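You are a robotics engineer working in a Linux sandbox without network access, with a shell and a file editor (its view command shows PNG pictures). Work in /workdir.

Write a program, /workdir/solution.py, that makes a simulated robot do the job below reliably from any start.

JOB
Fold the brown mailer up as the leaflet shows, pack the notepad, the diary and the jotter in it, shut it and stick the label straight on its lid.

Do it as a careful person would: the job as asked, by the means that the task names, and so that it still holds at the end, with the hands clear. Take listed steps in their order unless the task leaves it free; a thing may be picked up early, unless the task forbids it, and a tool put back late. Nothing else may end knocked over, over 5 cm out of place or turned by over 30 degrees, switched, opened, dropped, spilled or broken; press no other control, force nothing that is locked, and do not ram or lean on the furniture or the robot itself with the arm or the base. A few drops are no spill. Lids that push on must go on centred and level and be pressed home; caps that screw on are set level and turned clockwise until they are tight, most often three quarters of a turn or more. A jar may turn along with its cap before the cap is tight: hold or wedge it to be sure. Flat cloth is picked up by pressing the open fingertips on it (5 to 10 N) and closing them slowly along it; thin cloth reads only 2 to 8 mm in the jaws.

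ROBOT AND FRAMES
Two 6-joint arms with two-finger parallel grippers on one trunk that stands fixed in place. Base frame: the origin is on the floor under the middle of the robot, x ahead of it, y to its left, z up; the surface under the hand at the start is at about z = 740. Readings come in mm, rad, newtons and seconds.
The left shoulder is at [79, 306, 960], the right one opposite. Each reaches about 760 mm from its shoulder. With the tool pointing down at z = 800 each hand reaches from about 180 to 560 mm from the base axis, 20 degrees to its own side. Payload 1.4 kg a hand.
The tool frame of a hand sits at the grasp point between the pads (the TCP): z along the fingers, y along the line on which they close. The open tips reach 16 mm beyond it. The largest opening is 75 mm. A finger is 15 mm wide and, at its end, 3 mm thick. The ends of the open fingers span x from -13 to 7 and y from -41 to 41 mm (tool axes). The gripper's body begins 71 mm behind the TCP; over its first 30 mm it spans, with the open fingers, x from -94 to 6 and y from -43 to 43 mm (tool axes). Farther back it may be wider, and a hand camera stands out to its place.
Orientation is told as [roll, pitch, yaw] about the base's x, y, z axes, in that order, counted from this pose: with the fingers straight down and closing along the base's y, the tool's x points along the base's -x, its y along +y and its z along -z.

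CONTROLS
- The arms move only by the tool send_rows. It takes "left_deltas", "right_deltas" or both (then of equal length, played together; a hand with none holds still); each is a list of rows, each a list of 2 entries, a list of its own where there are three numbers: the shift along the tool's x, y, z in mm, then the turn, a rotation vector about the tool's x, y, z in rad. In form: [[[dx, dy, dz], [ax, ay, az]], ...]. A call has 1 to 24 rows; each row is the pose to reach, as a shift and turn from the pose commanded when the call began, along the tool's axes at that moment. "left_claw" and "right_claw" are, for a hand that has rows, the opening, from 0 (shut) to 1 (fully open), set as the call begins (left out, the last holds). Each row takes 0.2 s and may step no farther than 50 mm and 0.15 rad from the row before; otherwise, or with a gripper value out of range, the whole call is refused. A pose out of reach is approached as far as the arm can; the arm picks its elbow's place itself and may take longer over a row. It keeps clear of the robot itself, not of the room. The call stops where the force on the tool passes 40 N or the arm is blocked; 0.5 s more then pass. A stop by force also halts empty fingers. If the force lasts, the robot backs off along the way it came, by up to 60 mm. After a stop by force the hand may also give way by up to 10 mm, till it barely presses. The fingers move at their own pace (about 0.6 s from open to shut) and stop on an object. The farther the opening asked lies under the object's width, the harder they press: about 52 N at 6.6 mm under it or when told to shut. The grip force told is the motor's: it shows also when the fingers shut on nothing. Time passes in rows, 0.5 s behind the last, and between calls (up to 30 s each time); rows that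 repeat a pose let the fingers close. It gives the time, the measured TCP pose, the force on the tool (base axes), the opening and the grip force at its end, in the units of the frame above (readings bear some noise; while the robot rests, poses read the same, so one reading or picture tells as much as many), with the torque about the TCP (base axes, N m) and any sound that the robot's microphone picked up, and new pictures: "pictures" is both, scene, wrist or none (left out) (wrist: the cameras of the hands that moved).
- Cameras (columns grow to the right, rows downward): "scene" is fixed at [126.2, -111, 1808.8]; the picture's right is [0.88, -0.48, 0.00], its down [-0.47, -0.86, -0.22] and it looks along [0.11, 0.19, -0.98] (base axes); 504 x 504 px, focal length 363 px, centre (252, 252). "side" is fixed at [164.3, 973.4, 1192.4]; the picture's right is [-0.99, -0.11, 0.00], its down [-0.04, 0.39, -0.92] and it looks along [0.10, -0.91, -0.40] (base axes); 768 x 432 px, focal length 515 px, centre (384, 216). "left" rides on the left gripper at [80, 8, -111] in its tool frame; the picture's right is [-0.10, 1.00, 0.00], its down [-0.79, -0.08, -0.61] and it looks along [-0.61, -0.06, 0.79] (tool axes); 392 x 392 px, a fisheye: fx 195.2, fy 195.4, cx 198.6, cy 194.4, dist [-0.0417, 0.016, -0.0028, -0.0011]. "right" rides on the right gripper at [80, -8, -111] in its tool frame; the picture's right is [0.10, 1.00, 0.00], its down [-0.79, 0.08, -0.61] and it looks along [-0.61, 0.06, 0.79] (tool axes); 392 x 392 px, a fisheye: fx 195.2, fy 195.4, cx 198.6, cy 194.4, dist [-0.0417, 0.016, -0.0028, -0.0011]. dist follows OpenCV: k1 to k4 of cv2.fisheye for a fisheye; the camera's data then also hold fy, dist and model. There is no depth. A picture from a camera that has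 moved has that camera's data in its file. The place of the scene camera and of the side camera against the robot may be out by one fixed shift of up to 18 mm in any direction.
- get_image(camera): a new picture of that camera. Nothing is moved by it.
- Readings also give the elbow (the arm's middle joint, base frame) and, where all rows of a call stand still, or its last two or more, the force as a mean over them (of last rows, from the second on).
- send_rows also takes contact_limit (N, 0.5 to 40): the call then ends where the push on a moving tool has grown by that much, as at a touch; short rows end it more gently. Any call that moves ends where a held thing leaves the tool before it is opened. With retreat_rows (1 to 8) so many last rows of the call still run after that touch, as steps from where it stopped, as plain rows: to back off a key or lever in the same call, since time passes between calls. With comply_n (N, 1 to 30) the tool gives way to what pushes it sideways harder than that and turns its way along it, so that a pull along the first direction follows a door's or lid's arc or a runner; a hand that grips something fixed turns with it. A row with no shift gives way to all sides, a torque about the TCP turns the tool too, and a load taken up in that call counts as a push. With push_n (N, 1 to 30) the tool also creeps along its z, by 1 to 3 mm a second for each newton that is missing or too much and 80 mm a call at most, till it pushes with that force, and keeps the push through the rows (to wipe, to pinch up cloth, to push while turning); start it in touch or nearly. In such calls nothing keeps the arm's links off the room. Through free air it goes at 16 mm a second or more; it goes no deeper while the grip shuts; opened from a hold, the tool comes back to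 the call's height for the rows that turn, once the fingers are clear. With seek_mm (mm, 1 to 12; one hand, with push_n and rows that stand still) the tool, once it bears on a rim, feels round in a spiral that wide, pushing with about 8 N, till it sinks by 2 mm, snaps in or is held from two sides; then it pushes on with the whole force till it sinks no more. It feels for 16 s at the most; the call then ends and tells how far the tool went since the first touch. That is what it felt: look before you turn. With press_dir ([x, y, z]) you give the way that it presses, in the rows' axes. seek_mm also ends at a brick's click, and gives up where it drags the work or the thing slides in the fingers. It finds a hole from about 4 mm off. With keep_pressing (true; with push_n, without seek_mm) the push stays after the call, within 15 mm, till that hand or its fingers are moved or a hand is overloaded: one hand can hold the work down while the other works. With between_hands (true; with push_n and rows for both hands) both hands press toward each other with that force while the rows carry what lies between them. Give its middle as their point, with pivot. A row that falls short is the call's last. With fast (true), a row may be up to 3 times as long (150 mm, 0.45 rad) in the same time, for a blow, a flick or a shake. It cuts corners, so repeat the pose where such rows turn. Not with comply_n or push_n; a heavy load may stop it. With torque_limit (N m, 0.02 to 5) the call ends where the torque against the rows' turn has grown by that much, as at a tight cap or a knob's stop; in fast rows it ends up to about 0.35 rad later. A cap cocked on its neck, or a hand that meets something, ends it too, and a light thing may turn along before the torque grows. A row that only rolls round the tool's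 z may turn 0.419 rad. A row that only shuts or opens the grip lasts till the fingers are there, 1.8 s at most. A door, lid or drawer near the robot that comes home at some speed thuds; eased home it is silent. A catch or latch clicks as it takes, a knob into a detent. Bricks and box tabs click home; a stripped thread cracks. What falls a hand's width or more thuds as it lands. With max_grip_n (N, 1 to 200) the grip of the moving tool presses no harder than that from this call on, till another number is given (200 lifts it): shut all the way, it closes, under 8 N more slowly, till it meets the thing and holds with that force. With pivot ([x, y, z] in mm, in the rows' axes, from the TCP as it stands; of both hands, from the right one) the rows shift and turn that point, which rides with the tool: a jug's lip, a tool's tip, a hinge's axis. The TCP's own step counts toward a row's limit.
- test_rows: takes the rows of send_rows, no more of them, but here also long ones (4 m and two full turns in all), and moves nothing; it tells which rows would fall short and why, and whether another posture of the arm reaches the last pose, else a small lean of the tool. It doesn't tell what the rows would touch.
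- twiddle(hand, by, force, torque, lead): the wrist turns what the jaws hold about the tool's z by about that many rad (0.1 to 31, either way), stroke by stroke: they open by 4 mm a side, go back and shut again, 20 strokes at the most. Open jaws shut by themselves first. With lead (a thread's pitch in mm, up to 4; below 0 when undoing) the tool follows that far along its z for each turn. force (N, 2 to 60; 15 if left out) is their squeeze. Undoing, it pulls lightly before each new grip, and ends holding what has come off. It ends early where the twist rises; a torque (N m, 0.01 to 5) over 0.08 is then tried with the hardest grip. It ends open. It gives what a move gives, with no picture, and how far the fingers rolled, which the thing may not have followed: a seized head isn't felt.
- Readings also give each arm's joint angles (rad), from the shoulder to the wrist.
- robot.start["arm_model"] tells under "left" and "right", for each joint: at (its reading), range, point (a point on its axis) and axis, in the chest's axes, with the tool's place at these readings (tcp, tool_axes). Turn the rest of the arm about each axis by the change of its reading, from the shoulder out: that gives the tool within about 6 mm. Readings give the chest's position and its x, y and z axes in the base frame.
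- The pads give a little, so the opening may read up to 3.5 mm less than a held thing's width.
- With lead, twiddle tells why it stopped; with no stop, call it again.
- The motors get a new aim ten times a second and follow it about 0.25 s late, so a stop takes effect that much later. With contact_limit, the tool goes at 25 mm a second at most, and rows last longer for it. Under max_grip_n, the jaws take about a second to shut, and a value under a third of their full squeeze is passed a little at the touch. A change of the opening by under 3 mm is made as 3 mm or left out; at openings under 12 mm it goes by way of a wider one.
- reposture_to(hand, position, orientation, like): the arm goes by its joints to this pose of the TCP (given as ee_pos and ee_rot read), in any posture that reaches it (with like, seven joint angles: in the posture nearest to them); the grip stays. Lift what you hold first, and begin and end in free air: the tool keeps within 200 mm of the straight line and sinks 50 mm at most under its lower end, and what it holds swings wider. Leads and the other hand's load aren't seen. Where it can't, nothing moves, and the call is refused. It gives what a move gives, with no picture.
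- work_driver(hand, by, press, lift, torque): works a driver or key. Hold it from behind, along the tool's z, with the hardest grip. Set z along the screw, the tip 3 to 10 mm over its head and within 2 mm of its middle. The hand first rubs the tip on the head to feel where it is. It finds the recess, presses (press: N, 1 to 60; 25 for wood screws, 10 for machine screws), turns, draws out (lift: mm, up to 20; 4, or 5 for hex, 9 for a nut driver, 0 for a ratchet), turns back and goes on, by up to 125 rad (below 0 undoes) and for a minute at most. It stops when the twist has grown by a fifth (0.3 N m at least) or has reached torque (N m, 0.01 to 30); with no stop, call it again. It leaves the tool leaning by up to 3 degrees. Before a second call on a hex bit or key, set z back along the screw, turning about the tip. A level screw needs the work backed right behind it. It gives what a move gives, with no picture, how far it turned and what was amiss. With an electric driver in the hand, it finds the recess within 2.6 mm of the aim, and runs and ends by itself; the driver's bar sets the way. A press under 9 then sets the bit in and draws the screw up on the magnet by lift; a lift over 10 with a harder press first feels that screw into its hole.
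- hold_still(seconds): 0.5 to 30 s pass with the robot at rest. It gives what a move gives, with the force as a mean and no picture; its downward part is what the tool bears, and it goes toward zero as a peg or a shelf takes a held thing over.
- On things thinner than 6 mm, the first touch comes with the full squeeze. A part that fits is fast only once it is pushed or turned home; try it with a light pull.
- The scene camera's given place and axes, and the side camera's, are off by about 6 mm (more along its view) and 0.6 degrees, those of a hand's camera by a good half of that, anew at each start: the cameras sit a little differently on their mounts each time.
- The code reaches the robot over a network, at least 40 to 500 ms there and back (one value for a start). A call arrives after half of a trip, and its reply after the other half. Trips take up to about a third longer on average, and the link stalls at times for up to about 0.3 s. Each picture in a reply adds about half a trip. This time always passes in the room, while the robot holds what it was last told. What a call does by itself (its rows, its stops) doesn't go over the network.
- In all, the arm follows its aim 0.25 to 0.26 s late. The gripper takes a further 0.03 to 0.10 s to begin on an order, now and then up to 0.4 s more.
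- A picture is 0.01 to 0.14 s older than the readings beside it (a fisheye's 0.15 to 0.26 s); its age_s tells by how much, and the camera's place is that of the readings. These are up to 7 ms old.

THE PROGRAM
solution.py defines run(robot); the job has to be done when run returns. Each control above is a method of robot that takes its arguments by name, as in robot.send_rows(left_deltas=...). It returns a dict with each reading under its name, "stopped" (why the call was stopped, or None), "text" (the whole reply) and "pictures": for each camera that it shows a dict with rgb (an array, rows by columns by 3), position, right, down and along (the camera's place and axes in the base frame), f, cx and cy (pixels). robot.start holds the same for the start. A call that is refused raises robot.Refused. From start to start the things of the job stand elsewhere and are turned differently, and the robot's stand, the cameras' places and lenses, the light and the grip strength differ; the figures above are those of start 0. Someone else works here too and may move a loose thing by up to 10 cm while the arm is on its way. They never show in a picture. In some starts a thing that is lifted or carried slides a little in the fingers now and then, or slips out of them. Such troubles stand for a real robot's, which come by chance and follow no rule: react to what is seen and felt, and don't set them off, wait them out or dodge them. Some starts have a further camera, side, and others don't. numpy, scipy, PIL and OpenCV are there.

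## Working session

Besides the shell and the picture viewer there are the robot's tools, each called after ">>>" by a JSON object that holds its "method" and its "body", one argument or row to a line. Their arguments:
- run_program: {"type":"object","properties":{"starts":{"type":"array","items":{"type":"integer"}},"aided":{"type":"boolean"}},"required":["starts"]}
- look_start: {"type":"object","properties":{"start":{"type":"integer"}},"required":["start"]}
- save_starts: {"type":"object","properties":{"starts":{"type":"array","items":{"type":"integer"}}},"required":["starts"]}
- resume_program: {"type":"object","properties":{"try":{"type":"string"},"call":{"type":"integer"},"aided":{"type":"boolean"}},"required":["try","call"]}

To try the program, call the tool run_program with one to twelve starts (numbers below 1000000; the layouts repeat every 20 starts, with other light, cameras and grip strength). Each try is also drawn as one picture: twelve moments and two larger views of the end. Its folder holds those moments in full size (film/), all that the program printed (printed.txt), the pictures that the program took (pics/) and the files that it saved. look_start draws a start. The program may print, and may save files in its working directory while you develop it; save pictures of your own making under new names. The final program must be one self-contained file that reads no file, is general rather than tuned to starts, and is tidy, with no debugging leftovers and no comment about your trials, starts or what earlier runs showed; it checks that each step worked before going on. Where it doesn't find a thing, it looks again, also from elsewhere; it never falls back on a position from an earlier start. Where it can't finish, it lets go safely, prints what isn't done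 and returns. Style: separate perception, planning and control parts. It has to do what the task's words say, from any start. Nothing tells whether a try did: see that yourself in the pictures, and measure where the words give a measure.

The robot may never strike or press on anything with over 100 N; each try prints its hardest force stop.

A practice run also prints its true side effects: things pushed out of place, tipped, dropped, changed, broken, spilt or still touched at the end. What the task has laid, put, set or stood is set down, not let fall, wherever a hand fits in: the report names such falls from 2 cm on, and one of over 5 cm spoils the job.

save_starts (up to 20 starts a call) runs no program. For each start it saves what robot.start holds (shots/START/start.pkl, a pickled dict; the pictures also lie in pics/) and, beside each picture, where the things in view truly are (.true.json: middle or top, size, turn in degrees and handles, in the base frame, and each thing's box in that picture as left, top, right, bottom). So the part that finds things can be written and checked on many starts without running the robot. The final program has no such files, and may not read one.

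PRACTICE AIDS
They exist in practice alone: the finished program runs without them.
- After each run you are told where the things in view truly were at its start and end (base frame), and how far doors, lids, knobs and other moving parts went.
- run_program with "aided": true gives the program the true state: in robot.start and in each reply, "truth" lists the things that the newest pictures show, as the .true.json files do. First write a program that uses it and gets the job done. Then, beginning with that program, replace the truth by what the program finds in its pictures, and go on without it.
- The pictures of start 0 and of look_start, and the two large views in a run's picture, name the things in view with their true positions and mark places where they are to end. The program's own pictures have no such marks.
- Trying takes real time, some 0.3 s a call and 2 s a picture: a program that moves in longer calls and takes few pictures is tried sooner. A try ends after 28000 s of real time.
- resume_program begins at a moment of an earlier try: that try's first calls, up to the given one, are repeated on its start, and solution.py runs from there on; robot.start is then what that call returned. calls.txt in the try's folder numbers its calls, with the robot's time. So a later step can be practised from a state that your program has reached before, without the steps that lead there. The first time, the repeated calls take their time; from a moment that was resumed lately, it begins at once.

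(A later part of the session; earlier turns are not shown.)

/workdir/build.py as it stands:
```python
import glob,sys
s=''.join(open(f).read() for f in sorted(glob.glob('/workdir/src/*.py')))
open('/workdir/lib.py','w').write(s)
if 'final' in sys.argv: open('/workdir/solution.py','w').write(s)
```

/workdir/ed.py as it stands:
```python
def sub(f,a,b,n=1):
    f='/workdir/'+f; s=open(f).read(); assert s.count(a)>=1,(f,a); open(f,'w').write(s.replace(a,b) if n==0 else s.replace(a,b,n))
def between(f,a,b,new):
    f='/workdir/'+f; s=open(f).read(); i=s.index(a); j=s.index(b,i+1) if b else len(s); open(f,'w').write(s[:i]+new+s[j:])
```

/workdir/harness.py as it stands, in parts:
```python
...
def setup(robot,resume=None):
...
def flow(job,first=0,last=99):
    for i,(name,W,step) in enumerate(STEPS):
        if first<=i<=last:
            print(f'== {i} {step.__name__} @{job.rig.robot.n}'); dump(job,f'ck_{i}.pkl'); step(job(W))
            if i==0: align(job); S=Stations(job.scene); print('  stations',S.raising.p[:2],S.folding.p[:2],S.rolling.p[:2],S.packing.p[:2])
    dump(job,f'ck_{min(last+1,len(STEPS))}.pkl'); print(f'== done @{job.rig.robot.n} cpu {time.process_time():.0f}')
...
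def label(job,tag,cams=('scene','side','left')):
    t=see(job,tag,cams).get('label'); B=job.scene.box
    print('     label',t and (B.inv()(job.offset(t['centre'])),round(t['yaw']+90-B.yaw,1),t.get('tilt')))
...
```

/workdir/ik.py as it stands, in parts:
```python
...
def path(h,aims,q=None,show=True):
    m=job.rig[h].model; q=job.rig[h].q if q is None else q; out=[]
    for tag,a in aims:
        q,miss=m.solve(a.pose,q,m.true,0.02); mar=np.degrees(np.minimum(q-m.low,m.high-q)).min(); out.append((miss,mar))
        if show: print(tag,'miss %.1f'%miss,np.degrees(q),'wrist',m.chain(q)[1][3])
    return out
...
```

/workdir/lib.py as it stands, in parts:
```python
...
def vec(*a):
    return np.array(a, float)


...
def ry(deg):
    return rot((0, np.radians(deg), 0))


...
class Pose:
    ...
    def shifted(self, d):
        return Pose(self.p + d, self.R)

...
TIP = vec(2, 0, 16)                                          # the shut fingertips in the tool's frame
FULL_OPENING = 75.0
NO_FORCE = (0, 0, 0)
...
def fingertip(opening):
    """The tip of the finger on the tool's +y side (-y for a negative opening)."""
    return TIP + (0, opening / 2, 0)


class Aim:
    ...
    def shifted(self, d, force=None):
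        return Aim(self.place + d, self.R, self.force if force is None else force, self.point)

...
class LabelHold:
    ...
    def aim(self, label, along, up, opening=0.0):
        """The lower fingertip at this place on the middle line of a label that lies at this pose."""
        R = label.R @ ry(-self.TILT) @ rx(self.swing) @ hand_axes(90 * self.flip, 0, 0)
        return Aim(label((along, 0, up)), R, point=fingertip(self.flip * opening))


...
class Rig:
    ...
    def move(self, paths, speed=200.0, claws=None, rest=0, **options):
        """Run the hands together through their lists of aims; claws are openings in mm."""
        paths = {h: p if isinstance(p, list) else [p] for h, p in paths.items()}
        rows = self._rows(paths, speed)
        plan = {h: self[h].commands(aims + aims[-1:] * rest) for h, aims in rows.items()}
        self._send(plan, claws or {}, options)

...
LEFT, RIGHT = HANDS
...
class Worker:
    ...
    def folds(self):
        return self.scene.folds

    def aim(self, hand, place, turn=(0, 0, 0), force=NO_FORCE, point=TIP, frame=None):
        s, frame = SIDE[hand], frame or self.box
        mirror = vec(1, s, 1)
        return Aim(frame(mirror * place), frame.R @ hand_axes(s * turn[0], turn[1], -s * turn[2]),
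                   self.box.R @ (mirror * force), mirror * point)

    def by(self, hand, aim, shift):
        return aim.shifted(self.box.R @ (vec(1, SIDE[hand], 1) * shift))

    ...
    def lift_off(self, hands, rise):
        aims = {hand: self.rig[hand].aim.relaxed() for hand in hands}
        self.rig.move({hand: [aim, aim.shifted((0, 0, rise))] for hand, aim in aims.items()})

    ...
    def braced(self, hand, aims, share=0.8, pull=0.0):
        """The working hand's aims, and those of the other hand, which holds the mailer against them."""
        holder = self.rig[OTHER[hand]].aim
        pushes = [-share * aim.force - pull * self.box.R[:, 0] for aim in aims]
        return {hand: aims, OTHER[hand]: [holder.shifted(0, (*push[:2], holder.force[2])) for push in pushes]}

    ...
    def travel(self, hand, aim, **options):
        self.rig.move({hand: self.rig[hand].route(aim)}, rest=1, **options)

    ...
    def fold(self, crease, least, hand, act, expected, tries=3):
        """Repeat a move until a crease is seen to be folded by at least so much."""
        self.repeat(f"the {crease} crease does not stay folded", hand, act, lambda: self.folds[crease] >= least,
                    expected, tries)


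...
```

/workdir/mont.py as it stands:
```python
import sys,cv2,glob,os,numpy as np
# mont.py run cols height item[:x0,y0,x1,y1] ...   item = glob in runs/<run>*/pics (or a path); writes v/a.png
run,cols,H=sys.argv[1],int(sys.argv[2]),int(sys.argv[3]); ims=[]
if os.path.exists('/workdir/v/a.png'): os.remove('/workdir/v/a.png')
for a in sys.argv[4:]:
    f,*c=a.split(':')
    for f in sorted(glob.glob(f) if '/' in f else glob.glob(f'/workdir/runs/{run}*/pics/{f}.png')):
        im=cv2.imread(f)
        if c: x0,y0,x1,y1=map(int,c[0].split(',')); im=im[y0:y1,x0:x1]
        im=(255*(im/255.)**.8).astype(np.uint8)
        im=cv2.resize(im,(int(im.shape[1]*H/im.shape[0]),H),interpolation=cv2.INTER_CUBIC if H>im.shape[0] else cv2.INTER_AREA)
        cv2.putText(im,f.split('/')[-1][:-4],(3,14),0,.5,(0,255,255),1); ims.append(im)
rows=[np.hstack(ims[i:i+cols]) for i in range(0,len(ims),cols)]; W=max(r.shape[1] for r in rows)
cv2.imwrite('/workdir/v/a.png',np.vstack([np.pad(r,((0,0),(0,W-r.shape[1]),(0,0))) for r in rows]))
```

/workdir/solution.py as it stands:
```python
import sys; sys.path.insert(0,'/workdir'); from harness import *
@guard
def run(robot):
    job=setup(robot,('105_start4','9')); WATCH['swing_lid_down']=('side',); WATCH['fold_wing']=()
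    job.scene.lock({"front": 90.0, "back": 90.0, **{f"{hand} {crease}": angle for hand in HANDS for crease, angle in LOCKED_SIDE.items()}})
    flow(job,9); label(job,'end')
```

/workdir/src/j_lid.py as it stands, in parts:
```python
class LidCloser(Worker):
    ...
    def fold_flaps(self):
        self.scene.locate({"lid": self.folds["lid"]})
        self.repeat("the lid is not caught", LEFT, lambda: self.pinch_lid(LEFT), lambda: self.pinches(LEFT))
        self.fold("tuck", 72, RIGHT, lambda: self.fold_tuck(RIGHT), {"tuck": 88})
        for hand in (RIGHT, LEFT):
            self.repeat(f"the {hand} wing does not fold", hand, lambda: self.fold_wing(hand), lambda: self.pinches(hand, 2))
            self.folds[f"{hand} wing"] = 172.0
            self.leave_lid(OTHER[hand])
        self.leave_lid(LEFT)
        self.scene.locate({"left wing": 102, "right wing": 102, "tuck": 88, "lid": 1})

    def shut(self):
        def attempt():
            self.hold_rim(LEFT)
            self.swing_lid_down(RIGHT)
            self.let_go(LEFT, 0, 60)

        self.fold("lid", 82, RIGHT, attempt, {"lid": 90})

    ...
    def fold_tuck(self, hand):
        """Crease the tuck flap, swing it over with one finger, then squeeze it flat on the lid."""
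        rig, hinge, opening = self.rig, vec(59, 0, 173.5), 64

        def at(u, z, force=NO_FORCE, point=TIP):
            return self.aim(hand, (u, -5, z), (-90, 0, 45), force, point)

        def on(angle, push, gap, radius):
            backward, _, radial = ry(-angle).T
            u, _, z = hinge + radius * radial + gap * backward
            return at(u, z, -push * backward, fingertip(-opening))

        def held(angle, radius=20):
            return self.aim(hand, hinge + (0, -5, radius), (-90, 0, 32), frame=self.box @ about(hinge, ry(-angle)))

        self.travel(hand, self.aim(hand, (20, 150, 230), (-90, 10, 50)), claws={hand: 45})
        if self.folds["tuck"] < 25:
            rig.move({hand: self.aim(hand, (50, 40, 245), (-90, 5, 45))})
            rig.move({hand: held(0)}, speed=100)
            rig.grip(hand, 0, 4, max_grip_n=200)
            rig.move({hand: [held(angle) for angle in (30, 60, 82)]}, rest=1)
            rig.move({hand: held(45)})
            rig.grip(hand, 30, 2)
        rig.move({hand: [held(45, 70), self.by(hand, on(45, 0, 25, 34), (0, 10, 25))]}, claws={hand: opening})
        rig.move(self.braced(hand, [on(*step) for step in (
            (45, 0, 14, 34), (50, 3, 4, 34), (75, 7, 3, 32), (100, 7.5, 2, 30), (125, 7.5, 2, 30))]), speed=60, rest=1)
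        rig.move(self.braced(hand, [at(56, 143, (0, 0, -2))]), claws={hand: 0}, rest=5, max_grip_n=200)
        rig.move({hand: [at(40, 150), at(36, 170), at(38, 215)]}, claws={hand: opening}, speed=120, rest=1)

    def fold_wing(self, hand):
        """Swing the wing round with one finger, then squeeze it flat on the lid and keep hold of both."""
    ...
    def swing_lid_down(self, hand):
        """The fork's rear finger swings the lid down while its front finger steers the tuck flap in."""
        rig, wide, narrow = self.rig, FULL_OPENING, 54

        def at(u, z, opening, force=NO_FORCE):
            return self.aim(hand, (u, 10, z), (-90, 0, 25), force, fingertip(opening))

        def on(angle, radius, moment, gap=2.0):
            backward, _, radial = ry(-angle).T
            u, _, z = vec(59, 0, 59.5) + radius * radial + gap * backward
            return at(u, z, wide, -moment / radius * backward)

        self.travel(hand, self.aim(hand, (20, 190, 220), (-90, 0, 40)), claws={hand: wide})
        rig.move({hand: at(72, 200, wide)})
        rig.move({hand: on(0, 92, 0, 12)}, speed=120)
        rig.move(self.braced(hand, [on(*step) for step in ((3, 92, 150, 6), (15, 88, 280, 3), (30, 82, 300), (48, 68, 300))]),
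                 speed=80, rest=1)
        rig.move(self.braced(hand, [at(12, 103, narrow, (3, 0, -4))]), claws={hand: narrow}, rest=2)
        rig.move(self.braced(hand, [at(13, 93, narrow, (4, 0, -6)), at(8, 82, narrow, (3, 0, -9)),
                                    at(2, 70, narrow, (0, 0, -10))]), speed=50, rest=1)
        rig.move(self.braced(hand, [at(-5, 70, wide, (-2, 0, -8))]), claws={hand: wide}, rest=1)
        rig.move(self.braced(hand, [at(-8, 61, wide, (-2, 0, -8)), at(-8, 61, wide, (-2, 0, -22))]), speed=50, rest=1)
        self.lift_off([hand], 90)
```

```bash
cd /workdir && ./lg 110
```

```text
#### 110_start4
resumed at 333 off 0.3
== 9 fold_flaps @333
 [336] loc fold_flaps (364,-4,-1)
 [344] loc fold_flaps (363,-4,-0) Lw=1
 [358] loc fold_flaps (364,-4,-0) tuck=93
 [359] fold_wing l [59 82 101] e[-0 1 -5] F[-3 1 14] w2 | r [21 -170 215] e[1 -0 -0] F[5 -0 1] w63
 [361] travel l [59 82 101] e[0 1 -5] F[-3 1 13] w2 | r [19 -190 148] e[-1 0 -2] F[-2 1 1] w63
 [362] fold_wing l [59 82 101] e[0 1 -5] F[-2 0 12] w2 | r [80 -133 105] e[-0 1 -1] F[2 -1 2] w63
 [363] fold_wing l [58 81 101] e[-1 0 -5] F[0 2 13] w2 | r [38 -75 106] e[1 0 -0] F[-6 -2 1] w64
 [364] fold_wing l [59 81 102] e[0 0 -4] F[-0 2 13] w2 | r [55 -71 105] e[-1 1 -1] F[4 -1 1] w5
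 [365] fold_wing l [59 81 101] e[0 0 -5] F[-0 1 13] w2 | r [54 -71 102] e[-2 1 -4] F[1 -1 7] w5
 [368] loc fold_flaps (362,-4,-1) Rw=172 THINKS Rw=0
 [371] travel l [20 190 150] e[0 -0 -0] F[-4 -2 -0] w64 | r [58 -71 102] e[-2 0 -4] F[2 -1 6] w5
 [372] fold_wing l [80 134 107] e[-0 0 1] F[-3 1 3] w64 | r [58 -71 102] e[-2 0 -4] F[2 0 5] w5
 [373] fold_wing l [39 73 107] e[1 -2 1] F[-5 2 1] w64 | r [57 -70 102] e[-2 1 -4] F[3 -2 6] w5
 [374] fold_wing l [57 72 104] e[1 -0 -2] F[5 1 1] w5 | r [56 -70 102] e[-3 1 -4] F[1 -1 6] w5
 [375] fold_wing l [57 72 102] e[1 0 -4] F[5 2 4] w5 | r [56 -70 102] e[-3 1 -4] F[3 -1 5] w5
 [378] loc fold_flaps (361,-3,-1) Lw=172 THINKS Lw=3
 [385] loc fold_flaps (361,-4,-1) Lw=102 Rw=103
== 10 shut @385
 [391] travel l [15 103 61] e[-0 1 -4] F[2 -0 13] w0 | r [19 -190 220] e[-1 0 0] F[3 -1 -1] w75
 [392] travel (362,-4,-0)
 [393] swing_lid_down l [15 103 61] e[-0 1 -4] F[2 -1 13] w0 | r [72 -11 199] e[0 -1 -1] F[-7 -4 -3] w75
 [394] swing_lid_down (362,-4,-0)
 [395] swing_lid_down l [15 103 61] e[-0 1 -4] F[2 1 13] w0 | r [71 -10 152] e[0 0 0] F[3 2 2] w75
 [396] swing_lid_down (361,-4,-0)
 [397] swing_lid_down l [15 103 61] e[0 1 -4] F[-1 -1 12] w0 | r [5 -12 103] e[-5 -2 -3] F[3 -0 4] w75
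 [398] swing_lid_down (361,-4,-0) lid=49
 [399] swing_lid_down l [14 103 61] e[-1 1 -4] F[5 -0 13] w0 | r [17 -14 102] e[5 -4 -1] F[-3 -2 2] w54
 [400] swing_lid_down (361,-4,-1) lid=45 tuck=115
 [401] swing_lid_down l [14 103 61] e[-0 1 -4] F[1 1 13] w0 | r [4 -13 77] e[2 -3 7] F[-2 -3 17] w56
 [402] swing_lid_down (361,-4,-1) lid=69
 [403] swing_lid_down l [14 103 61] e[-0 1 -4] F[-0 0 13] w0 | r [-11 -18 58] e[-6 -8 -12] F[5 2 2] w75
 [404] swing_lid_down (360,-4,-1) lid=91 tuck=94
 [405] swing_lid_down l [15 103 61] e[-0 1 -4] F[-1 -1 13] w0 | r [-16 -22 51] e[-8 -12 -10] F[2 0 23] w75
 [406] swing_lid_down (360,-4,-1)
 [407] lift_off l [15 103 61] e[-0 1 -4] F[0 1 13] w0 | r [-6 -12 151] e[2 -2 -0] F[-0 -2 -3] w74
 [408] lift_off (360,-4,-1) lid=55
 [414] loc shut (360,-4,-1)
 [419] travel l [14 102 61] e[-1 1 -4] F[4 1 12] w0 | r [20 -190 221] e[-0 0 1] F[-3 1 -2] w74
 [420] travel (360,-4,-1)
 [421] swing_lid_down l [14 102 61] e[-1 1 -4] F[4 1 13] w0 | r [71 -11 200] e[-1 -1 0] F[-6 -4 -3] w74
 [422] swing_lid_down (360,-4,-1)
 [423] swing_lid_down l [14 102 61] e[-1 1 -4] F[4 2 14] w0 | r [71 -10 152] e[-0 0 0] F[-1 -1 1] w74
 [424] swing_lid_down (360,-4,-1)
 [425] swing_lid_down l [15 103 61] e[1 2 -4] F[0 0 14] w0 | r [-16 -22 92] e[-26 -12 -15] F[0 -1 2] w75
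 [426] swing_lid_down (360,-4,-1) lid=66
 [427] swing_lid_down l [14 102 61] e[-1 1 -3] F[3 0 14] w0 | r [9 -20 93] e[-3 -10 -10] F[-4 -3 0] w54
 [428] swing_lid_down (360,-4,-1) lid=60 tuck=106
 [429] swing_lid_down l [14 102 61] e[-0 1 -4] F[1 0 13] w0 | r [1 -19 70] e[-1 -9 0] F[-1 -1 15] w56
 [430] swing_lid_down (360,-4,-1) lid=79
 [431] swing_lid_down l [15 102 61] e[0 1 -4] F[1 1 14] w0 | r [-10 -22 58] e[-5 -12 -12] F[5 1 3] w75
 [432] swing_lid_down (360,-4,-1) lid=91 tuck=96
 [433] swing_lid_down l [15 102 61] e[0 1 -4] F[1 0 13] w0 | r [-15 -26 51] e[-7 -16 -10] F[2 -2 23] w75
 [434] swing_lid_down (360,-4,-1)
 [435] lift_off l [15 102 61] e[0 1 -4] F[1 0 14] w0 | r [-6 -12 152] e[2 -2 1] F[-0 0 -2] w75
 [436] lift_off (360,-4,-1) lid=74 tuck=101
 [442] loc shut (360,-4,-1) THINKS tuck=94
 [447] travel l [14 103 61] e[-0 1 -4] F[4 1 13] w0 | r [20 -190 221] e[0 -0 1] F[-4 1 -1] w75
 [448] travel (360,-4,-1)
 [449] swing_lid_down l [14 103 61] e[-0 1 -4] F[4 -0 13] w0 | r [70 -9 201] e[-2 1 1] F[-0 -1 -1] w75
 [450] swing_lid_down (360,-4,-1)
 [451] swing_lid_down l [14 103 61] e[-0 1 -4] F[4 -1 13] w0 | r [69 -10 152] e[-2 0 0] F[1 0 2] w75
 [452] swing_lid_down (360,-4,-1)
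 [453] swing_lid_down l [15 103 61] e[0 1 -4] F[0 -1 12] w0 | r [-17 -22 89] e[-27 -12 -18] F[1 -0 2] w75
 [454] swing_lid_down (360,-4,-1)
 [455] swing_lid_down l [14 102 61] e[-1 0 -4] F[4 -0 13] w0 | r [18 -17 95] e[6 -7 -8] F[-4 -2 -0] w54
 [456] swing_lid_down (360,-4,-1)
 [457] swing_lid_down l [14 103 61] e[-0 1 -4] F[4 1 11] w0 | r [6 -24 57] e[4 -14 -13] F[4 0 9] w54
 [458] swing_lid_down (360,-4,-1) lid=91 tuck=94
 [459] swing_lid_down l [14 103 61] e[-0 1 -4] F[2 1 13] w0 | r [-10 -22 58] e[-5 -12 -12] F[5 2 3] w75
 [460] swing_lid_down (359,-4,-2)
 [461] swing_lid_down l [15 103 61] e[0 1 -4] F[2 1 12] w0 | r [-15 -26 52] e[-7 -16 -9] F[2 -1 24] w75
 [462] swing_lid_down (359,-4,-2)
 [463] lift_off l [14 103 61] e[-0 1 -4] F[1 1 13] w0 | r [-6 -13 150] e[2 -3 -1] F[-1 -0 -2] w75
 [464] lift_off (359,-4,-2) lid=73 tuck=101
 [470] loc shut (359,-4,-2) THINKS tuck=95
EXC Failed the lid crease does not stay folded [('shut', 1879)]
 [470] at exc l [15 155 91] e[1 -0 -0] F[-2 -2 -2] w0 | r [-5 -14 151] e[2 -3 -0] F[-1 -1 -2] w75
 [474] exc (359,-4,-2)
END
```

```bash
cd /workdir && for r in 093 094 095 096 097; do ./lg $r | cut -c1-200 | grep -E "TRUE|heard|####" | sed -E 's/\| ~.*//; s/(Lbe|Lfe|Rbe|Rfe|Li|Ri|Lo|Ro|Lt|Rt)=[0-9]+ //g'; done | tail -50; cat runs/097*/solution.py; sed -n 1392,1400p lib_ctx9.py
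```

```text
#### 093_start15
 TRUE[268] half [353.6 -2.3 0.6] ypr [-0.8 -0.1 0. ] back=91 front=90 Lw=102 lid=56 Rw=103 tuck=87 
 TRUE[274] loc [353.6 -2.4 0.5] ypr [-0.7 -0.1 -0. ] back=91 front=90 Lw=102 lid=28 Rw=103 tuck=87 
 TRUE[276] ready [353.6 -2.4 0.4] ypr [-0.7 -0.1 0. ] front=90 Lw=102 lid=28 Rw=103 tuck=87 
 TRUE[278] in [402.3 -2.2 0.4] ypr [ 5.2 -0. 0. ] front=90 Lw=102 lid=32 Rw=103 tuck=96 
 TRUE[280] shut [405.1 -3.6 0.2] ypr [ 5.8 -0. -0.1] front=90 Lw=102 Rw=103 tuck=88 
 TRUE[283] loc [407.5 -3.8 0.4] ypr [ 6.8 -0.1 0. ] front=90 Lw=102 lid=24 Rw=103 tuck=87 
 TRUE[286] loc [407.5 -3.8 0.4] ypr [ 6.8 -0.1 0. ] front=90 Lw=102 lid=24 Rw=103 tuck=87 
#### 094_start15
 TRUE[276] ready [353.6 -2.4 0.5] ypr [-0.7 -0.1 0. ] back=91 front=90 Lw=102 lid=28 Rw=103 tuck=87 
 TRUE[278] blocked [344.3 -1.9 0.5] ypr [ 1.3 -0. -0. ] back=91 front=90 Lw=102 lid=52 Rw=103 tuck=87 
 TRUE[280] in [336. -1.1 0.4] ypr [ 3.1 -0.2 0. ] back=91 front=90 Lw=102 lid=45 Rw=103 tuck=116 
 TRUE[282] shut [288.8 -4.1 0.3] ypr [-1.8 -0.2 -0. ] back=91 front=90 Lw=102 lid=34 Rw=103 tuck=109 
 TRUE[285] loc [283. -5. 0.5] ypr [-6.3 -0. -0. ] back=91 front=90 Lw=102 lid=27 Rw=103 tuck=92 
 TRUE[288] loc [283.1 -5.2 0.6] ypr [-6.3 -0. -0. ] back=91 front=90 Lw=102 lid=27 Rw=103 tuck=89 
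#### 095_start15
 TRUE[268] half [353.6 -2.2 0.4] ypr [-0.8 -0.1 -0. ] back=91 Lw=102 lid=56 Rw=103 tuck=87 
 TRUE[270] steered [353.6 -2.3 0.5] ypr [-0.8 -0.1 0.1] back=91 Lw=102 lid=42 Rw=103 tuck=87 
 TRUE[272] in [353.6 -2.3 0.5] ypr [-0.8 -0.1 0. ] back=91 Lw=102 lid=46 Rw=103 tuck=87 
 TRUE[274] opened [345.9 -1.3 0.4] ypr [-3.9 -0.2 0.1] back=91 Lw=102 lid=54 Rw=103 tuck=87 
 TRUE[276] shut [345.9 -1.4 0.5] ypr [-3.9 -0.1 0. ] back=91 Lw=102 lid=85 Rw=103 
 TRUE[282] loc [344.7 -1.2 0.5] ypr [-4.4 -0.1 -0. ] back=91 Lw=102 lid=48 Rw=103 tuck=69 
 TRUE[285] loc [344.7 -1.2 0.5] ypr [-4.4 -0.1 -0. ] back=91 Lw=102 lid=48 Rw=103 tuck=69 
#### 096_start15
 TRUE[268] half [352.9 -2.2 0.4] ypr [-1.1 -0. 0. ] front=90 Lw=102 lid=54 Rw=103 tuck=87 
 TRUE[270] steered [352.3 -2.4 0.5] ypr [-1.5 -0.2 0. ] back=91 front=90 Lw=102 lid=53 Rw=103 tuck=106 
 TRUE[272] in [352.3 -2.3 0.4] ypr [-1.5 -0.1 0. ] back=91 front=90 Lw=102 lid=64 Rw=103 tuck=116 
 TRUE[274] opened [352. -2.3 0.4] ypr [-1.6 -0. 0.1] back=91 front=90 Lw=102 lid=70 Rw=103 tuck=87 
 TRUE[276] shut [351.8 -2.2 0.4] ypr [-1.7 0. 0. ] front=91 Lw=102 lid=86 Rw=103 tuck=58 
 TRUE[282] loc [351.9 -2.5 0.5] ypr [-1.6 -0. 0. ] front=91 Lw=102 lid=49 Rw=103 tuck=70 
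 TRUE[285] loc [351.9 -2.5 0.5] ypr [-1.6 -0. 0. ] front=91 Lw=102 lid=49 Rw=103 tuck=70 
#### 097_start15
 TRUE[268] half [353.2 -2.2 0.4] ypr [-0.9 0. 0.1] front=90 Lw=102 lid=54 Rw=103 tuck=87 
 TRUE[270] steered [352.9 -2.3 0.5] ypr [-1.1 -0.1 0. ] back=91 front=90 Lw=102 lid=54 Rw=103 tuck=104 
 TRUE[272] in [352.9 -2.2 0.5] ypr [-1.1 -0. 0. ] back=91 front=90 Lw=102 lid=71 Rw=103 tuck=111 
 TRUE[274] opened [347.9 -2.7 0.3] ypr [-3.7 0.1 0. ] front=89 Lw=102 lid=91 Rw=103 tuck=89 
 TRUE[276] shut [347.9 -2.7 0.3] ypr [-3.7 0.1 0. ] front=89 Lw=102 lid=91 Rw=103 tuck=89 
 TRUE[282] loc [348. -2.7 0.4] ypr [-3.7 0. -0. ] front=89 Lw=102 lid=90 Rw=103 tuck=89 
 TRUE[285] loc [348. -2.7 0.4] ypr [-3.7 0. -0. ] front=89 Lw=102 lid=90 Rw=103 tuck=89 
import sys
sys.path.insert(0,'/workdir')
from harness import *
@guard
def run(robot):
    job,rec=setup(robot,('092',264)); rig=job.rig
    A=job.aim; here=job.here; L,R='left','right'
    job.shut_lid(R); job.let_go(L,0,60); job.locate(); ck(job,'shut'); rec.hold_still(seconds=10); job.locate()
        self.note("opened")
        rig.move(self.braced(hand, [at(-8, 61, FULL_OPENING, (-2, 0, -8)), at(-8, 61, FULL_OPENING, (-2, 0, -22))]), speed=50, rest=1)
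        self.note("shut")
        self.lift_off([hand], 90)

    def note(self, tag):
        pass
```

View /workdir/runs/110_start4/film.png

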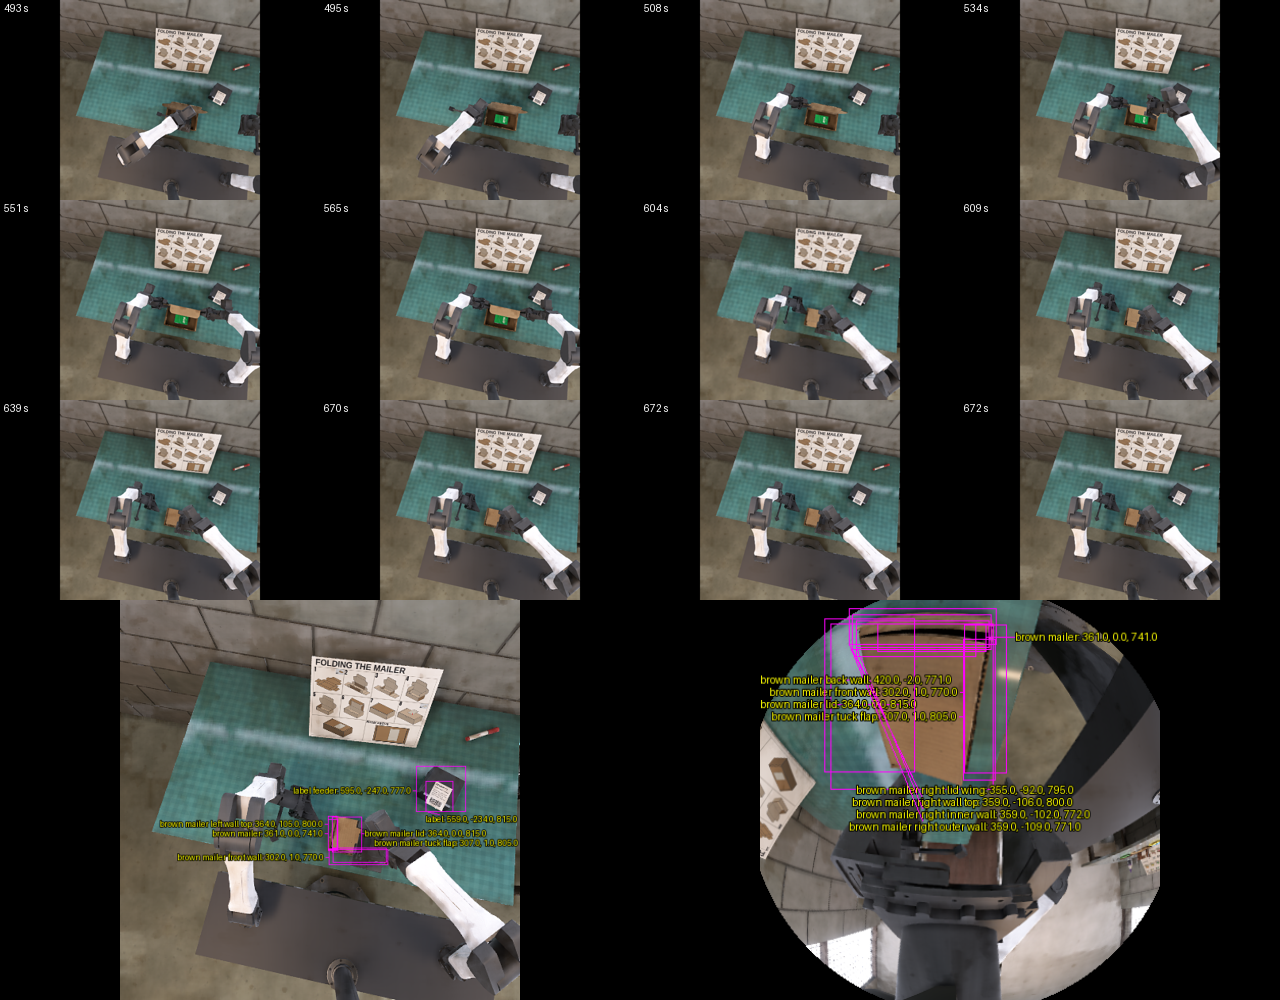

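```bash
cd /workdir && python3 - <<'E'
from ed import *
sub('src/j_lid.py','''        rig.move(self.braced(hand, [at(56, 143, (0, 0, -2))]), claws={hand: 0}, rest=5, max_grip_n=200)
        rig.move({hand: [at(40, 150), at(36, 170), at(38, 215)]}, claws={hand: opening}, speed=120, rest=1)
''','''        back = [on(*step) for step in ((100, 2, 4, 30), (70, 0, 8, 32), (45, 0, 25, 34))]
        rig.move(self.braced(hand, back + [self.by(hand, back[-1], (0, 30, 25))]), speed=100, rest=1)
''')
sub('src/j_lid.py','"""Crease the tuck flap, swing it over with one finger, then squeeze it flat on the lid."""','''"""Crease the tuck flap and swing it over with one finger.

        It is left short of square, for it is its spring against the front wall that keeps the lid shut.
        """''')
sub('src/j_lid.py','''        def at(u, z, force=NO_FORCE, point=TIP):
            return self.aim(hand, (u, -5, z), (-90, 0, 45), force, point)

        def on(angle, push, gap, radius):
            backward, _, radial = ry(-angle).T
            u, _, z = hinge + radius * radial + gap * backward
            return at(u, z, -push * backward, fingertip(-opening))
''','''        def on(angle, push, gap, radius):
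            backward, _, radial = ry(-angle).T
            return self.aim(hand, hinge + (0, -5, 0) + radius * radial + gap * backward, (-90, 0, 45), -push * backward,
                            fingertip(-opening))
''')
sub('src/j_lid.py','self.fold("tuck", 72, RIGHT, lambda: self.fold_tuck(RIGHT), {"tuck": 88})','self.fold("tuck", 60, RIGHT, lambda: self.fold_tuck(RIGHT), {"tuck": 74})')
sub('src/j_lid.py','"tuck": 88, "lid": 1}','"tuck": self.folds["tuck"], "lid": 1}')
sub('src/j_lid.py','''        rig.move(self.braced(hand, [on(*step) for step in ((3, 92, 150, 6), (15, 88, 280, 3), (30, 82, 300), (48, 68, 300))]),
                 speed=80, rest=1)
        rig.move(self.braced(hand, [at(12, 103, narrow, (3, 0, -4))]), claws={hand: narrow}, rest=2)
        rig.move(self.braced(hand, [at(13, 93, narrow, (4, 0, -6)), at(8, 82, narrow, (3, 0, -9)),
                                    at(2, 70, narrow, (0, 0, -10))]), speed=50, rest=1)
''','''        rig.move(self.braced(hand, [on(*step) for step in (
            (3, 92, 150, 6), (15, 92, 280, 3), (30, 92, 300), (44, 90, 300), (53, 76, 300))]), speed=80, rest=1)
        rig.move(self.braced(hand, [at(7, 98, narrow, (3, 0, -4))]), claws={hand: narrow}, rest=2)
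        rig.move(self.braced(hand, [at(9, 91, narrow, (4, 0, -6)), at(6, 82, narrow, (3, 0, -9)),
                                    at(2, 70, narrow, (0, 0, -10))]), speed=50, rest=1)
''')
sub('solution.py',"; WATCH['fold_wing']=()","")
E
python3 build.py
```

```text
(no output)
```

>>> {"method": "resume_program", "body": {
  "try": "runs/105_start4",
  "call": 333,
  "aided": true
}}

```text
start 4: the program ran to its end; ended at 680 s after 145 calls; force stops 1, the hardest at 40 N; side effects: none; picture: runs/111_start4/film.png
truly, at the start (base frame, mm): brown mailer middle [401.0, 107.0, 741.0], turned -95.0 degrees; notepad middle [380.0, 444.0, 748.0], turned 79.0 degrees; brown mailer inside top [405.0, 107.0, 743.0], turned -95.0 degrees; diary middle [557.0, 352.0, 748.0], turned 38.0 degrees; jotter middle [635.0, 451.0, 748.0], turned 5.0 degrees; label middle [559.0, -234.0, 815.0], turned -109.0 degrees; brown mailer right front ear middle [304.0, -16.0, 741.0], turned to -0.0 degrees (shut 90.0, open 0.0); brown mailer front wall middle [314.0, 115.0, 741.0], turned to 0.0 degrees (shut 90.0, open 0.0); brown mailer right outer wall middle [390.0, -30.0, 741.0], turned to 0.0 degrees (shut 90.0, open 0.0); brown mailer right wall top middle [387.0, -62.0, 741.0], turned to 0.0 degrees (shut 90.0, open 0.0); brown mailer right inner wall middle [384.0, -94.0, 741.0], turned to 0.0 degrees (shut 90.0, open 0.0); brown mailer right back ear middle [477.0, -31.0, 741.0], turned to 0.0 degrees (shut 90.0, open 0.0); brown mailer back wall middle [489.0, 100.0, 741.0], turned to -0.0 degrees (shut 90.0, open 0.0); brown mailer left front ear middle [326.0, 245.0, 741.0], turned to -0.0 degrees (shut 90.0, open 0.0); brown mailer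 left outer wall middle [413.0, 244.0, 741.0], turned to 0.0 degrees (shut 90.0, open 0.0); brown mailer right lid wing middle [566.0, -26.0, 741.0], turned to 0.0 degrees (shut 90.0, open 0.0)
truly, at the end (base frame, mm): brown mailer middle [344.0, 0.0, 741.0], turned -98.0 degrees; notepad middle [344.0, 1.0, 751.0], turned -99.0 degrees; diary middle [340.0, -1.0, 767.0], turned -97.0 degrees; jotter middle [342.0, -3.0, 783.0], turned -98.0 degrees; label middle [559.0, -234.0, 815.0], turned -109.0 degrees; brown mailer tuck flap middle [286.0, 8.0, 856.0], turned to 58.7 degrees (shut 90.0, open 0.0); brown mailer left lid wing middle [356.0, 92.0, 817.0], turned to 101.8 degrees (shut 90.0, open 0.0); brown mailer left wall top middle [359.0, 104.0, 799.0], turned to 91.9 degrees (shut 90.0, open 0.0); brown mailer right lid wing middle [329.0, -91.0, 817.0], turned to 103.1 degrees (shut 90.0, open 0.0); brown mailer lid middle [355.0, -2.0, 833.0], turned to 53.4 degrees (shut 90.0, open 0.0); brown mailer left outer wall middle [360.0, 107.0, 771.0], turned to 89.5 degrees (shut 90.0, open 0.0); brown mailer left inner wall middle [359.0, 100.0, 771.0], turned to 87.4 degrees (shut 90.0, open 0.0); brown mailer right wall top middle [329.0, -104.0, 800.0], turned to 80.2 degrees (shut 90.0, open 0.0); brown mailer front wall middle [286.0, 8.0, 770.0], turned to 90.8 degrees (shut 90.0, open 0.0); brown mailer right inner wall middle [329.0, -101.0, 772.0], turned to 99.0 degrees (shut 90.0, open 0.0); brown mailer right outer wall middle [328.0, -108.0, 771.0], turned to 89.6 degrees (shut 90.0, open 0.0)
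truly, parts that move: brown mailer right front ear turns from 90 (shut) to 0 (open) degrees: -0 at the start, -0 to -0 on the way, -0 at the end; brown mailer front wall turns from 90 (shut) to 0 (open) degrees: 0 at the start, 0 to 91.3 on the way, 90.8 at the end; brown mailer right outer wall turns from 90 (shut) to 0 (open) degrees: 0 at the start, 0 to 89.6 on the way, 89.6 at the end; brown mailer right wall top turns from 90 (shut) to 0 (open) degrees: 0 at the start, 0 to 80.2 on the way, 80.2 at the end; brown mailer right inner wall turns from 90 (shut) to 0 (open) degrees: 0 at the start, 0 to 99.2 on the way, 99 at the end; brown mailer right back ear turns from 90 (shut) to 0 (open) degrees: 0 at the start, 0 to 0 on the way, 0 at the end; brown mailer back wall turns from 90 (shut) to 0 (open) degrees: -0 at the start, -0 to 91.3 on the way, 91 at the end; brown mailer left front ear turns from 90 (shut) to 0 (open) degrees: -0 at the start, -0 to 90 on the way, 89.5 at the end
```

```bash
cd /workdir && ./lg 111 | sed -E 's/l \[.*\| r/r/'
```

```text
#### 111_start4
resumed at 333 off 0.3
== 9 fold_flaps @333
 [336] loc fold_flaps (364,-4,-1)
 [344] loc fold_flaps (362,-4,-1) Lw=1
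 [357] loc fold_flaps (362,-3,-1) tuck=69 THINKS tuck=59
 [364] loc fold_flaps (362,-4,-1) tuck=75 THINKS tuck=66
 [374] loc fold_flaps (360,-3,-2) Rw=172 THINKS Rw=0
 [384] loc fold_flaps (359,-3,-2) Lw=172 THINKS Lw=3
 [391] loc fold_flaps (360,-4,-1) Lw=102 Rw=103
== 10 shut @391
 [397] travel r [19 -189 220] e[-1 1 0] F[3 1 0] w75
 [398] travel (360,-4,-1)
 [399] swing_lid_down r [70 -10 201] e[-2 0 1] F[-6 -6 -3] w75
 [400] swing_lid_down (360,-4,-1)
 [401] swing_lid_down r [70 -9 151] e[-1 1 -0] F[1 -0 4] w75
 [402] swing_lid_down (360,-4,-1)
 [403] swing_lid_down r [-2 -12 114] e[-1 -2 7] F[-1 -3 10] w75
 [404] swing_lid_down (350,-3,-6) lid=40 ERR(9,0,5)
 [405] swing_lid_down r [21 -14 114] e[14 -4 16] F[-6 -5 11] w56
 [406] swing_lid_down (350,-3,-7) lid=27 tuck=116 ERR(9,0,5)
 [407] swing_lid_down r [17 -13 103] e[15 -3 33] F[-4 -7 30] w57
 [408] swing_lid_down (350,-3,-7) back=87 lid=34 ERR(8,0,5)
 [409] swing_lid_down/shut: stopped in row 2 (right hand): the force on the tool passed its limit at 40 N (the readings are from after the stop); the commanded pose is now the measured one
 BLOCKED stopped in row 2 (right hand): the force on the tool passed its limit swing_lid_down/shut
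 [409] swing_lid_down r [-6 -11 86] e[0 0 0] F[0 0 -1] w75
 [410] swing_lid_down (350,-3,-7) back=91 lid=28 tuck=105 ERR(9,-0,5)
 [417] loc shut (342,-5,-9) lid=18 tuck=75 THINKS tuck=88
 [422] travel r [17 -192 222] e[-3 -2 2] F[0 1 -2] w75
 [423] travel (342,-5,-9) Li=91 Lt=90
 [424] swing_lid_down r [66 -13 198] e[-6 -3 -2] F[-6 -5 -1] w75
 [425] swing_lid_down (342,-5,-9)
 [426] swing_lid_down r [62 -12 152] e[-9 -2 1] F[0 -1 4] w75
 [427] swing_lid_down (342,-5,-9) tuck=90
 [428] swing_lid_down r [-17 -18 102] e[-17 -8 -4] F[0 0 4] w75
 [429] swing_lid_down (342,-5,-9) lid=59 tuck=74
 [430] swing_lid_down r [1 -17 94] e[-6 -7 -4] F[-2 -0 3] w54
 [431] swing_lid_down (342,-5,-9) tuck=88
 [432] swing_lid_down r [-8 -17 63] e[-10 -7 -7] F[2 1 10] w54
 [433] swing_lid_down (342,-5,-9) lid=85 tuck=59
 [434] swing_lid_down r [-14 -19 63] e[-9 -9 -7] F[6 3 2] w75
 [435] swing_lid_down (342,-5,-9)
 [436] swing_lid_down r [-18 -23 57] e[-10 -13 -4] F[2 -0 23] w75
 [437] swing_lid_down (342,-5,-9) tuck=47
 [438] lift_off r [-13 -12 152] e[-5 -2 1] F[-2 -2 -2] w75
 [439] lift_off (342,-5,-9) lid=52 tuck=58
 [445] loc shut (342,-4,-9) THINKS Li=98 Lt=82 tuck=88
 [450] travel r [17 -192 223] e[-3 -2 3] F[-2 1 -2] w75
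 [451] travel (342,-4,-9)
 [452] swing_lid_down r [66 -12 198] e[-6 -2 -2] F[-6 -7 -2] w75
 [453] swing_lid_down (342,-4,-9)
 [454] swing_lid_down r [64 -12 150] e[-7 -2 -1] F[-2 -2 2] w75
 [455] swing_lid_down (342,-4,-9)
 [456] swing_lid_down r [-27 -23 96] e[-27 -13 -11] F[-0 0 3] w75
 [457] swing_lid_down (342,-4,-9) lid=67
 [458] swing_lid_down r [-1 -21 90] e[-8 -11 -8] F[-4 -3 2] w54
 [459] swing_lid_down (342,-4,-9) tuck=78
 [460] swing_lid_down r [-8 -22 63] e[-10 -12 -7] F[4 0 10] w54
 [461] swing_lid_down (342,-4,-9) lid=86 tuck=58
 [462] swing_lid_down r [-13 -22 63] e[-8 -12 -7] F[5 1 4] w75
 [463] swing_lid_down (342,-4,-9)
 [464] swing_lid_down/shut: right hand out of reach, approached as far as the arm can: row 6 (row 6: the arm would meet the robot's body; short by 3.0 mm and 0.017 rad)
 BLOCKED the right hand falls short swing_lid_down/shut
 [464] swing_lid_down r [-18 -27 56] e[-10 -17 -5] F[1 -2 22] w75
 [465] swing_lid_down (342,-4,-9) tuck=48
 [474] loc shut (342,-4,-9) lid=53 tuck=59 THINKS Li=98 Lt=82 tuck=88
EXC Failed the lid crease does not stay folded [('shut', 1879)]
 [474] at exc r [-59 -46 133] e[-0 0 -0] F[0 -0 -0] w75
 [478] exc (342,-4,-9)
END
```

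```bash
cd /workdir && python3 mont.py 111 3 400 'p40[2468]*_side:250,130,450,350' 'p4[23][91]*_side:250,130,450,350'
```

```text
(no output)
```

View /workdir/v/a.png

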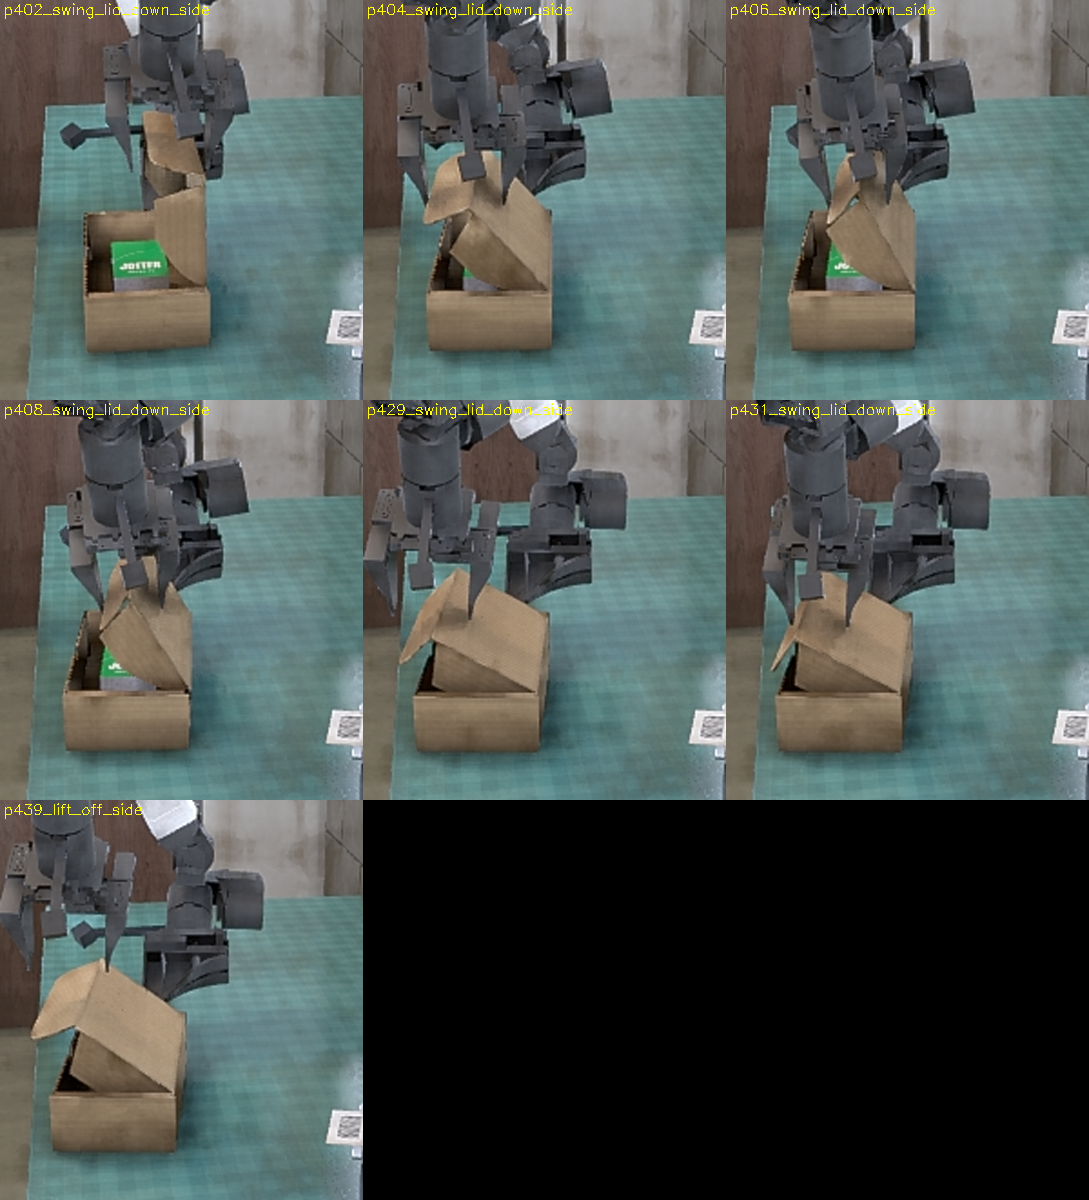

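```bash
cd /workdir && python3 - <<'E'
from ed import *
between('src/j_lid.py','    def swing_lid_down',None,'''    def swing_lid_down(self, hand):
        """Press the tuck flap against the wings, and take that corner down into the box wedged in the fork."""
        rig, hinge, start = self.rig, vec(59, 10, 59.5), max(self.folds["lid"], 0.0)

        def lean(lid):
            return np.interp(lid, (25, 70), (0, 22))

        def on_tuck(lid, tuck, radius, gap, opening, push=0.0, slant=0.0):
            backward, _, radial = ry(-lid - tuck).T
            place = hinge + 114 * ry(-lid)[:, 2] + radius * radial + gap * backward
            return self.aim(hand, place, (-90, lean(lid), 25), push * ry(-lid - tuck - slant)[:, 2], fingertip(-opening))

        def on_lid(lid, forward, opening, push):
            backward, _, radial = ry(-lid).T
            return self.aim(hand, hinge + 70 * radial + 2 * backward, (-90, forward, 25), (0, 0, -push), fingertip(opening))

        self.travel(hand, self.aim(hand, (20, 190, 230), (-90, 0, 40)), claws={hand: 54})
        rig.move({hand: on_tuck(start, 35, 40, 15, 54).shifted((0, 0, 20))})
        rig.move(self.braced(hand, [on_tuck(start, tuck, 40, gap, 54, push, 75) for tuck, gap, push in (
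            (45, 10, 0), (70, 3, 2), (95, 2, 4.5), (118, 2, 5.5))]), speed=60, rest=1)
        rig.move(self.braced(hand, [on_tuck(lid, 116, min(40, 47 * np.cos(np.radians(lid - lean(lid))) - 2), 1.5, 42, 6, 32)
                                    for lid in np.linspace(start, 76, 8)]), claws={hand: 42}, speed=50, rest=1)
        rig.move(self.braced(hand, [on_lid(82, 5, 50, 7)]), claws={hand: 50}, rest=1)
        rig.move(self.braced(hand, [on_lid(90, 0, FULL_OPENING, push) for push in (8, 16)]), claws={hand: FULL_OPENING}, rest=1)
        self.lift_off([hand], 90)
''')
E
python3 build.py; cat > solution.py <<'E'
import sys; sys.path.insert(0,'/workdir'); from harness import *
@guard
def run(robot):
    job=setup(robot,('111_start4','10')); WATCH['swing_lid_down']=('side',)
    flow(job,10); label(job,'end')
E
grep -n "" runs/111_start4/calls.txt | sed -n '1,3p;386,394p' | cut -c1-150
```

```text
1:1 3.4 s send_rows
2:2 3.5 s get_image
3:3 3.7 s get_image
386:386 578.6 s send_rows
387:387 579.8 s send_rows
388:388 581.5 s send_rows
389:389 581.6 s get_image
390:390 581.8 s get_image
391:391 581.9 s get_image
392:392 586.4 s send_rows
393:393 587.2 s send_rows
394:394 588.9 s send_rows
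```

>>> {"method": "resume_program", "body": {
  "try": "runs/111_start4",
  "call": 391,
  "aided": true
}}

```text
start 4: the program ran to its end; ended at 657 s after 62 calls; force stops 0; side effects: none; picture: runs/112_start4/film.png
truly, at the start (base frame, mm): brown mailer middle [401.0, 107.0, 741.0], turned -95.0 degrees; notepad middle [380.0, 444.0, 748.0], turned 79.0 degrees; brown mailer inside top [405.0, 107.0, 743.0], turned -95.0 degrees; diary middle [557.0, 352.0, 748.0], turned 38.0 degrees; jotter middle [635.0, 451.0, 748.0], turned 5.0 degrees; label middle [559.0, -234.0, 815.0], turned -109.0 degrees; brown mailer right front ear middle [304.0, -16.0, 741.0], turned to -0.0 degrees (shut 90.0, open 0.0); brown mailer front wall middle [314.0, 115.0, 741.0], turned to 0.0 degrees (shut 90.0, open 0.0); brown mailer right outer wall middle [390.0, -30.0, 741.0], turned to 0.0 degrees (shut 90.0, open 0.0); brown mailer right wall top middle [387.0, -62.0, 741.0], turned to 0.0 degrees (shut 90.0, open 0.0); brown mailer right inner wall middle [384.0, -94.0, 741.0], turned to 0.0 degrees (shut 90.0, open 0.0); brown mailer right back ear middle [477.0, -31.0, 741.0], turned to 0.0 degrees (shut 90.0, open 0.0); brown mailer back wall middle [489.0, 100.0, 741.0], turned to -0.0 degrees (shut 90.0, open 0.0); brown mailer left front ear middle [326.0, 245.0, 741.0], turned to -0.0 degrees (shut 90.0, open 0.0); brown mailer left outer wall middle [413.0, 244.0, 741.0], turned to 0.0 degrees (shut 90.0, open 0.0); brown mailer right lid wing middle [566.0, -26.0, 741.0], turned to 0.0 degrees (shut 90.0, open 0.0)
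truly, at the end (base frame, mm): brown mailer middle [361.0, -8.0, 741.0], turned -89.0 degrees; brown mailer inside top [365.0, -8.0, 743.0], turned -89.0 degrees; diary middle [356.0, -10.0, 767.0], turned -88.0 degrees; jotter middle [358.0, -11.0, 783.0], turned -89.0 degrees; label middle [559.0, -234.0, 815.0], turned -109.0 degrees; brown mailer tuck flap middle [319.0, -9.0, 871.0], turned to 74.8 degrees (shut 90.0, open 0.0); brown mailer left lid wing middle [364.0, 84.0, 828.0], turned to 102.0 degrees (shut 90.0, open 0.0); brown mailer lid middle [381.0, -8.0, 841.0], turned to 43.2 degrees (shut 90.0, open 0.0); brown mailer left wall top middle [360.0, 97.0, 800.0], turned to 85.5 degrees (shut 90.0, open 0.0); brown mailer right lid wing middle [366.0, -100.0, 828.0], turned to 103.2 degrees (shut 90.0, open 0.0); brown mailer left outer wall middle [360.0, 100.0, 771.0], turned to 89.5 degrees (shut 90.0, open 0.0); brown mailer left inner wall middle [360.0, 93.0, 772.0], turned to 93.8 degrees (shut 90.0, open 0.0); brown mailer right wall top middle [363.0, -113.0, 800.0], turned to 80.2 degrees (shut 90.0, open 0.0); brown mailer front wall middle [302.0, -9.0, 770.0], turned to 89.6 degrees (shut 90.0, open 0.0); brown mailer right inner wall middle [363.0, -110.0, 772.0], turned to 98.9 degrees (shut 90.0, open 0.0); brown mailer right front ear middle [330.0, -114.0, 769.0], turned to 89.5 degrees (shut 90.0, open 0.0)
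truly, parts that move: brown mailer right front ear turns from 90 (shut) to 0 (open) degrees: -0 at the start, -0 to 89.5 on the way, 89.5 at the end; brown mailer front wall turns from 90 (shut) to 0 (open) degrees: 0 at the start, 0 to 89.6 on the way, 89.6 at the end; brown mailer right outer wall turns from 90 (shut) to 0 (open) degrees: 0 at the start, 0 to 89.6 on the way, 89.6 at the end; brown mailer right wall top turns from 90 (shut) to 0 (open) degrees: 0 at the start, 0 to 80.2 on the way, 80.2 at the end; brown mailer right inner wall turns from 90 (shut) to 0 (open) degrees: 0 at the start, 0 to 99.2 on the way, 98.9 at the end; brown mailer right back ear turns from 90 (shut) to 0 (open) degrees: 0 at the start, 0 to 0 on the way, 0 at the end; brown mailer back wall turns from 90 (shut) to 0 (open) degrees: -0 at the start, -0 to 91.3 on the way, 90.1 at the end; brown mailer left front ear turns from 90 (shut) to 0 (open) degrees: -0 at the start, -0 to 90 on the way, 89.5 at the end
```

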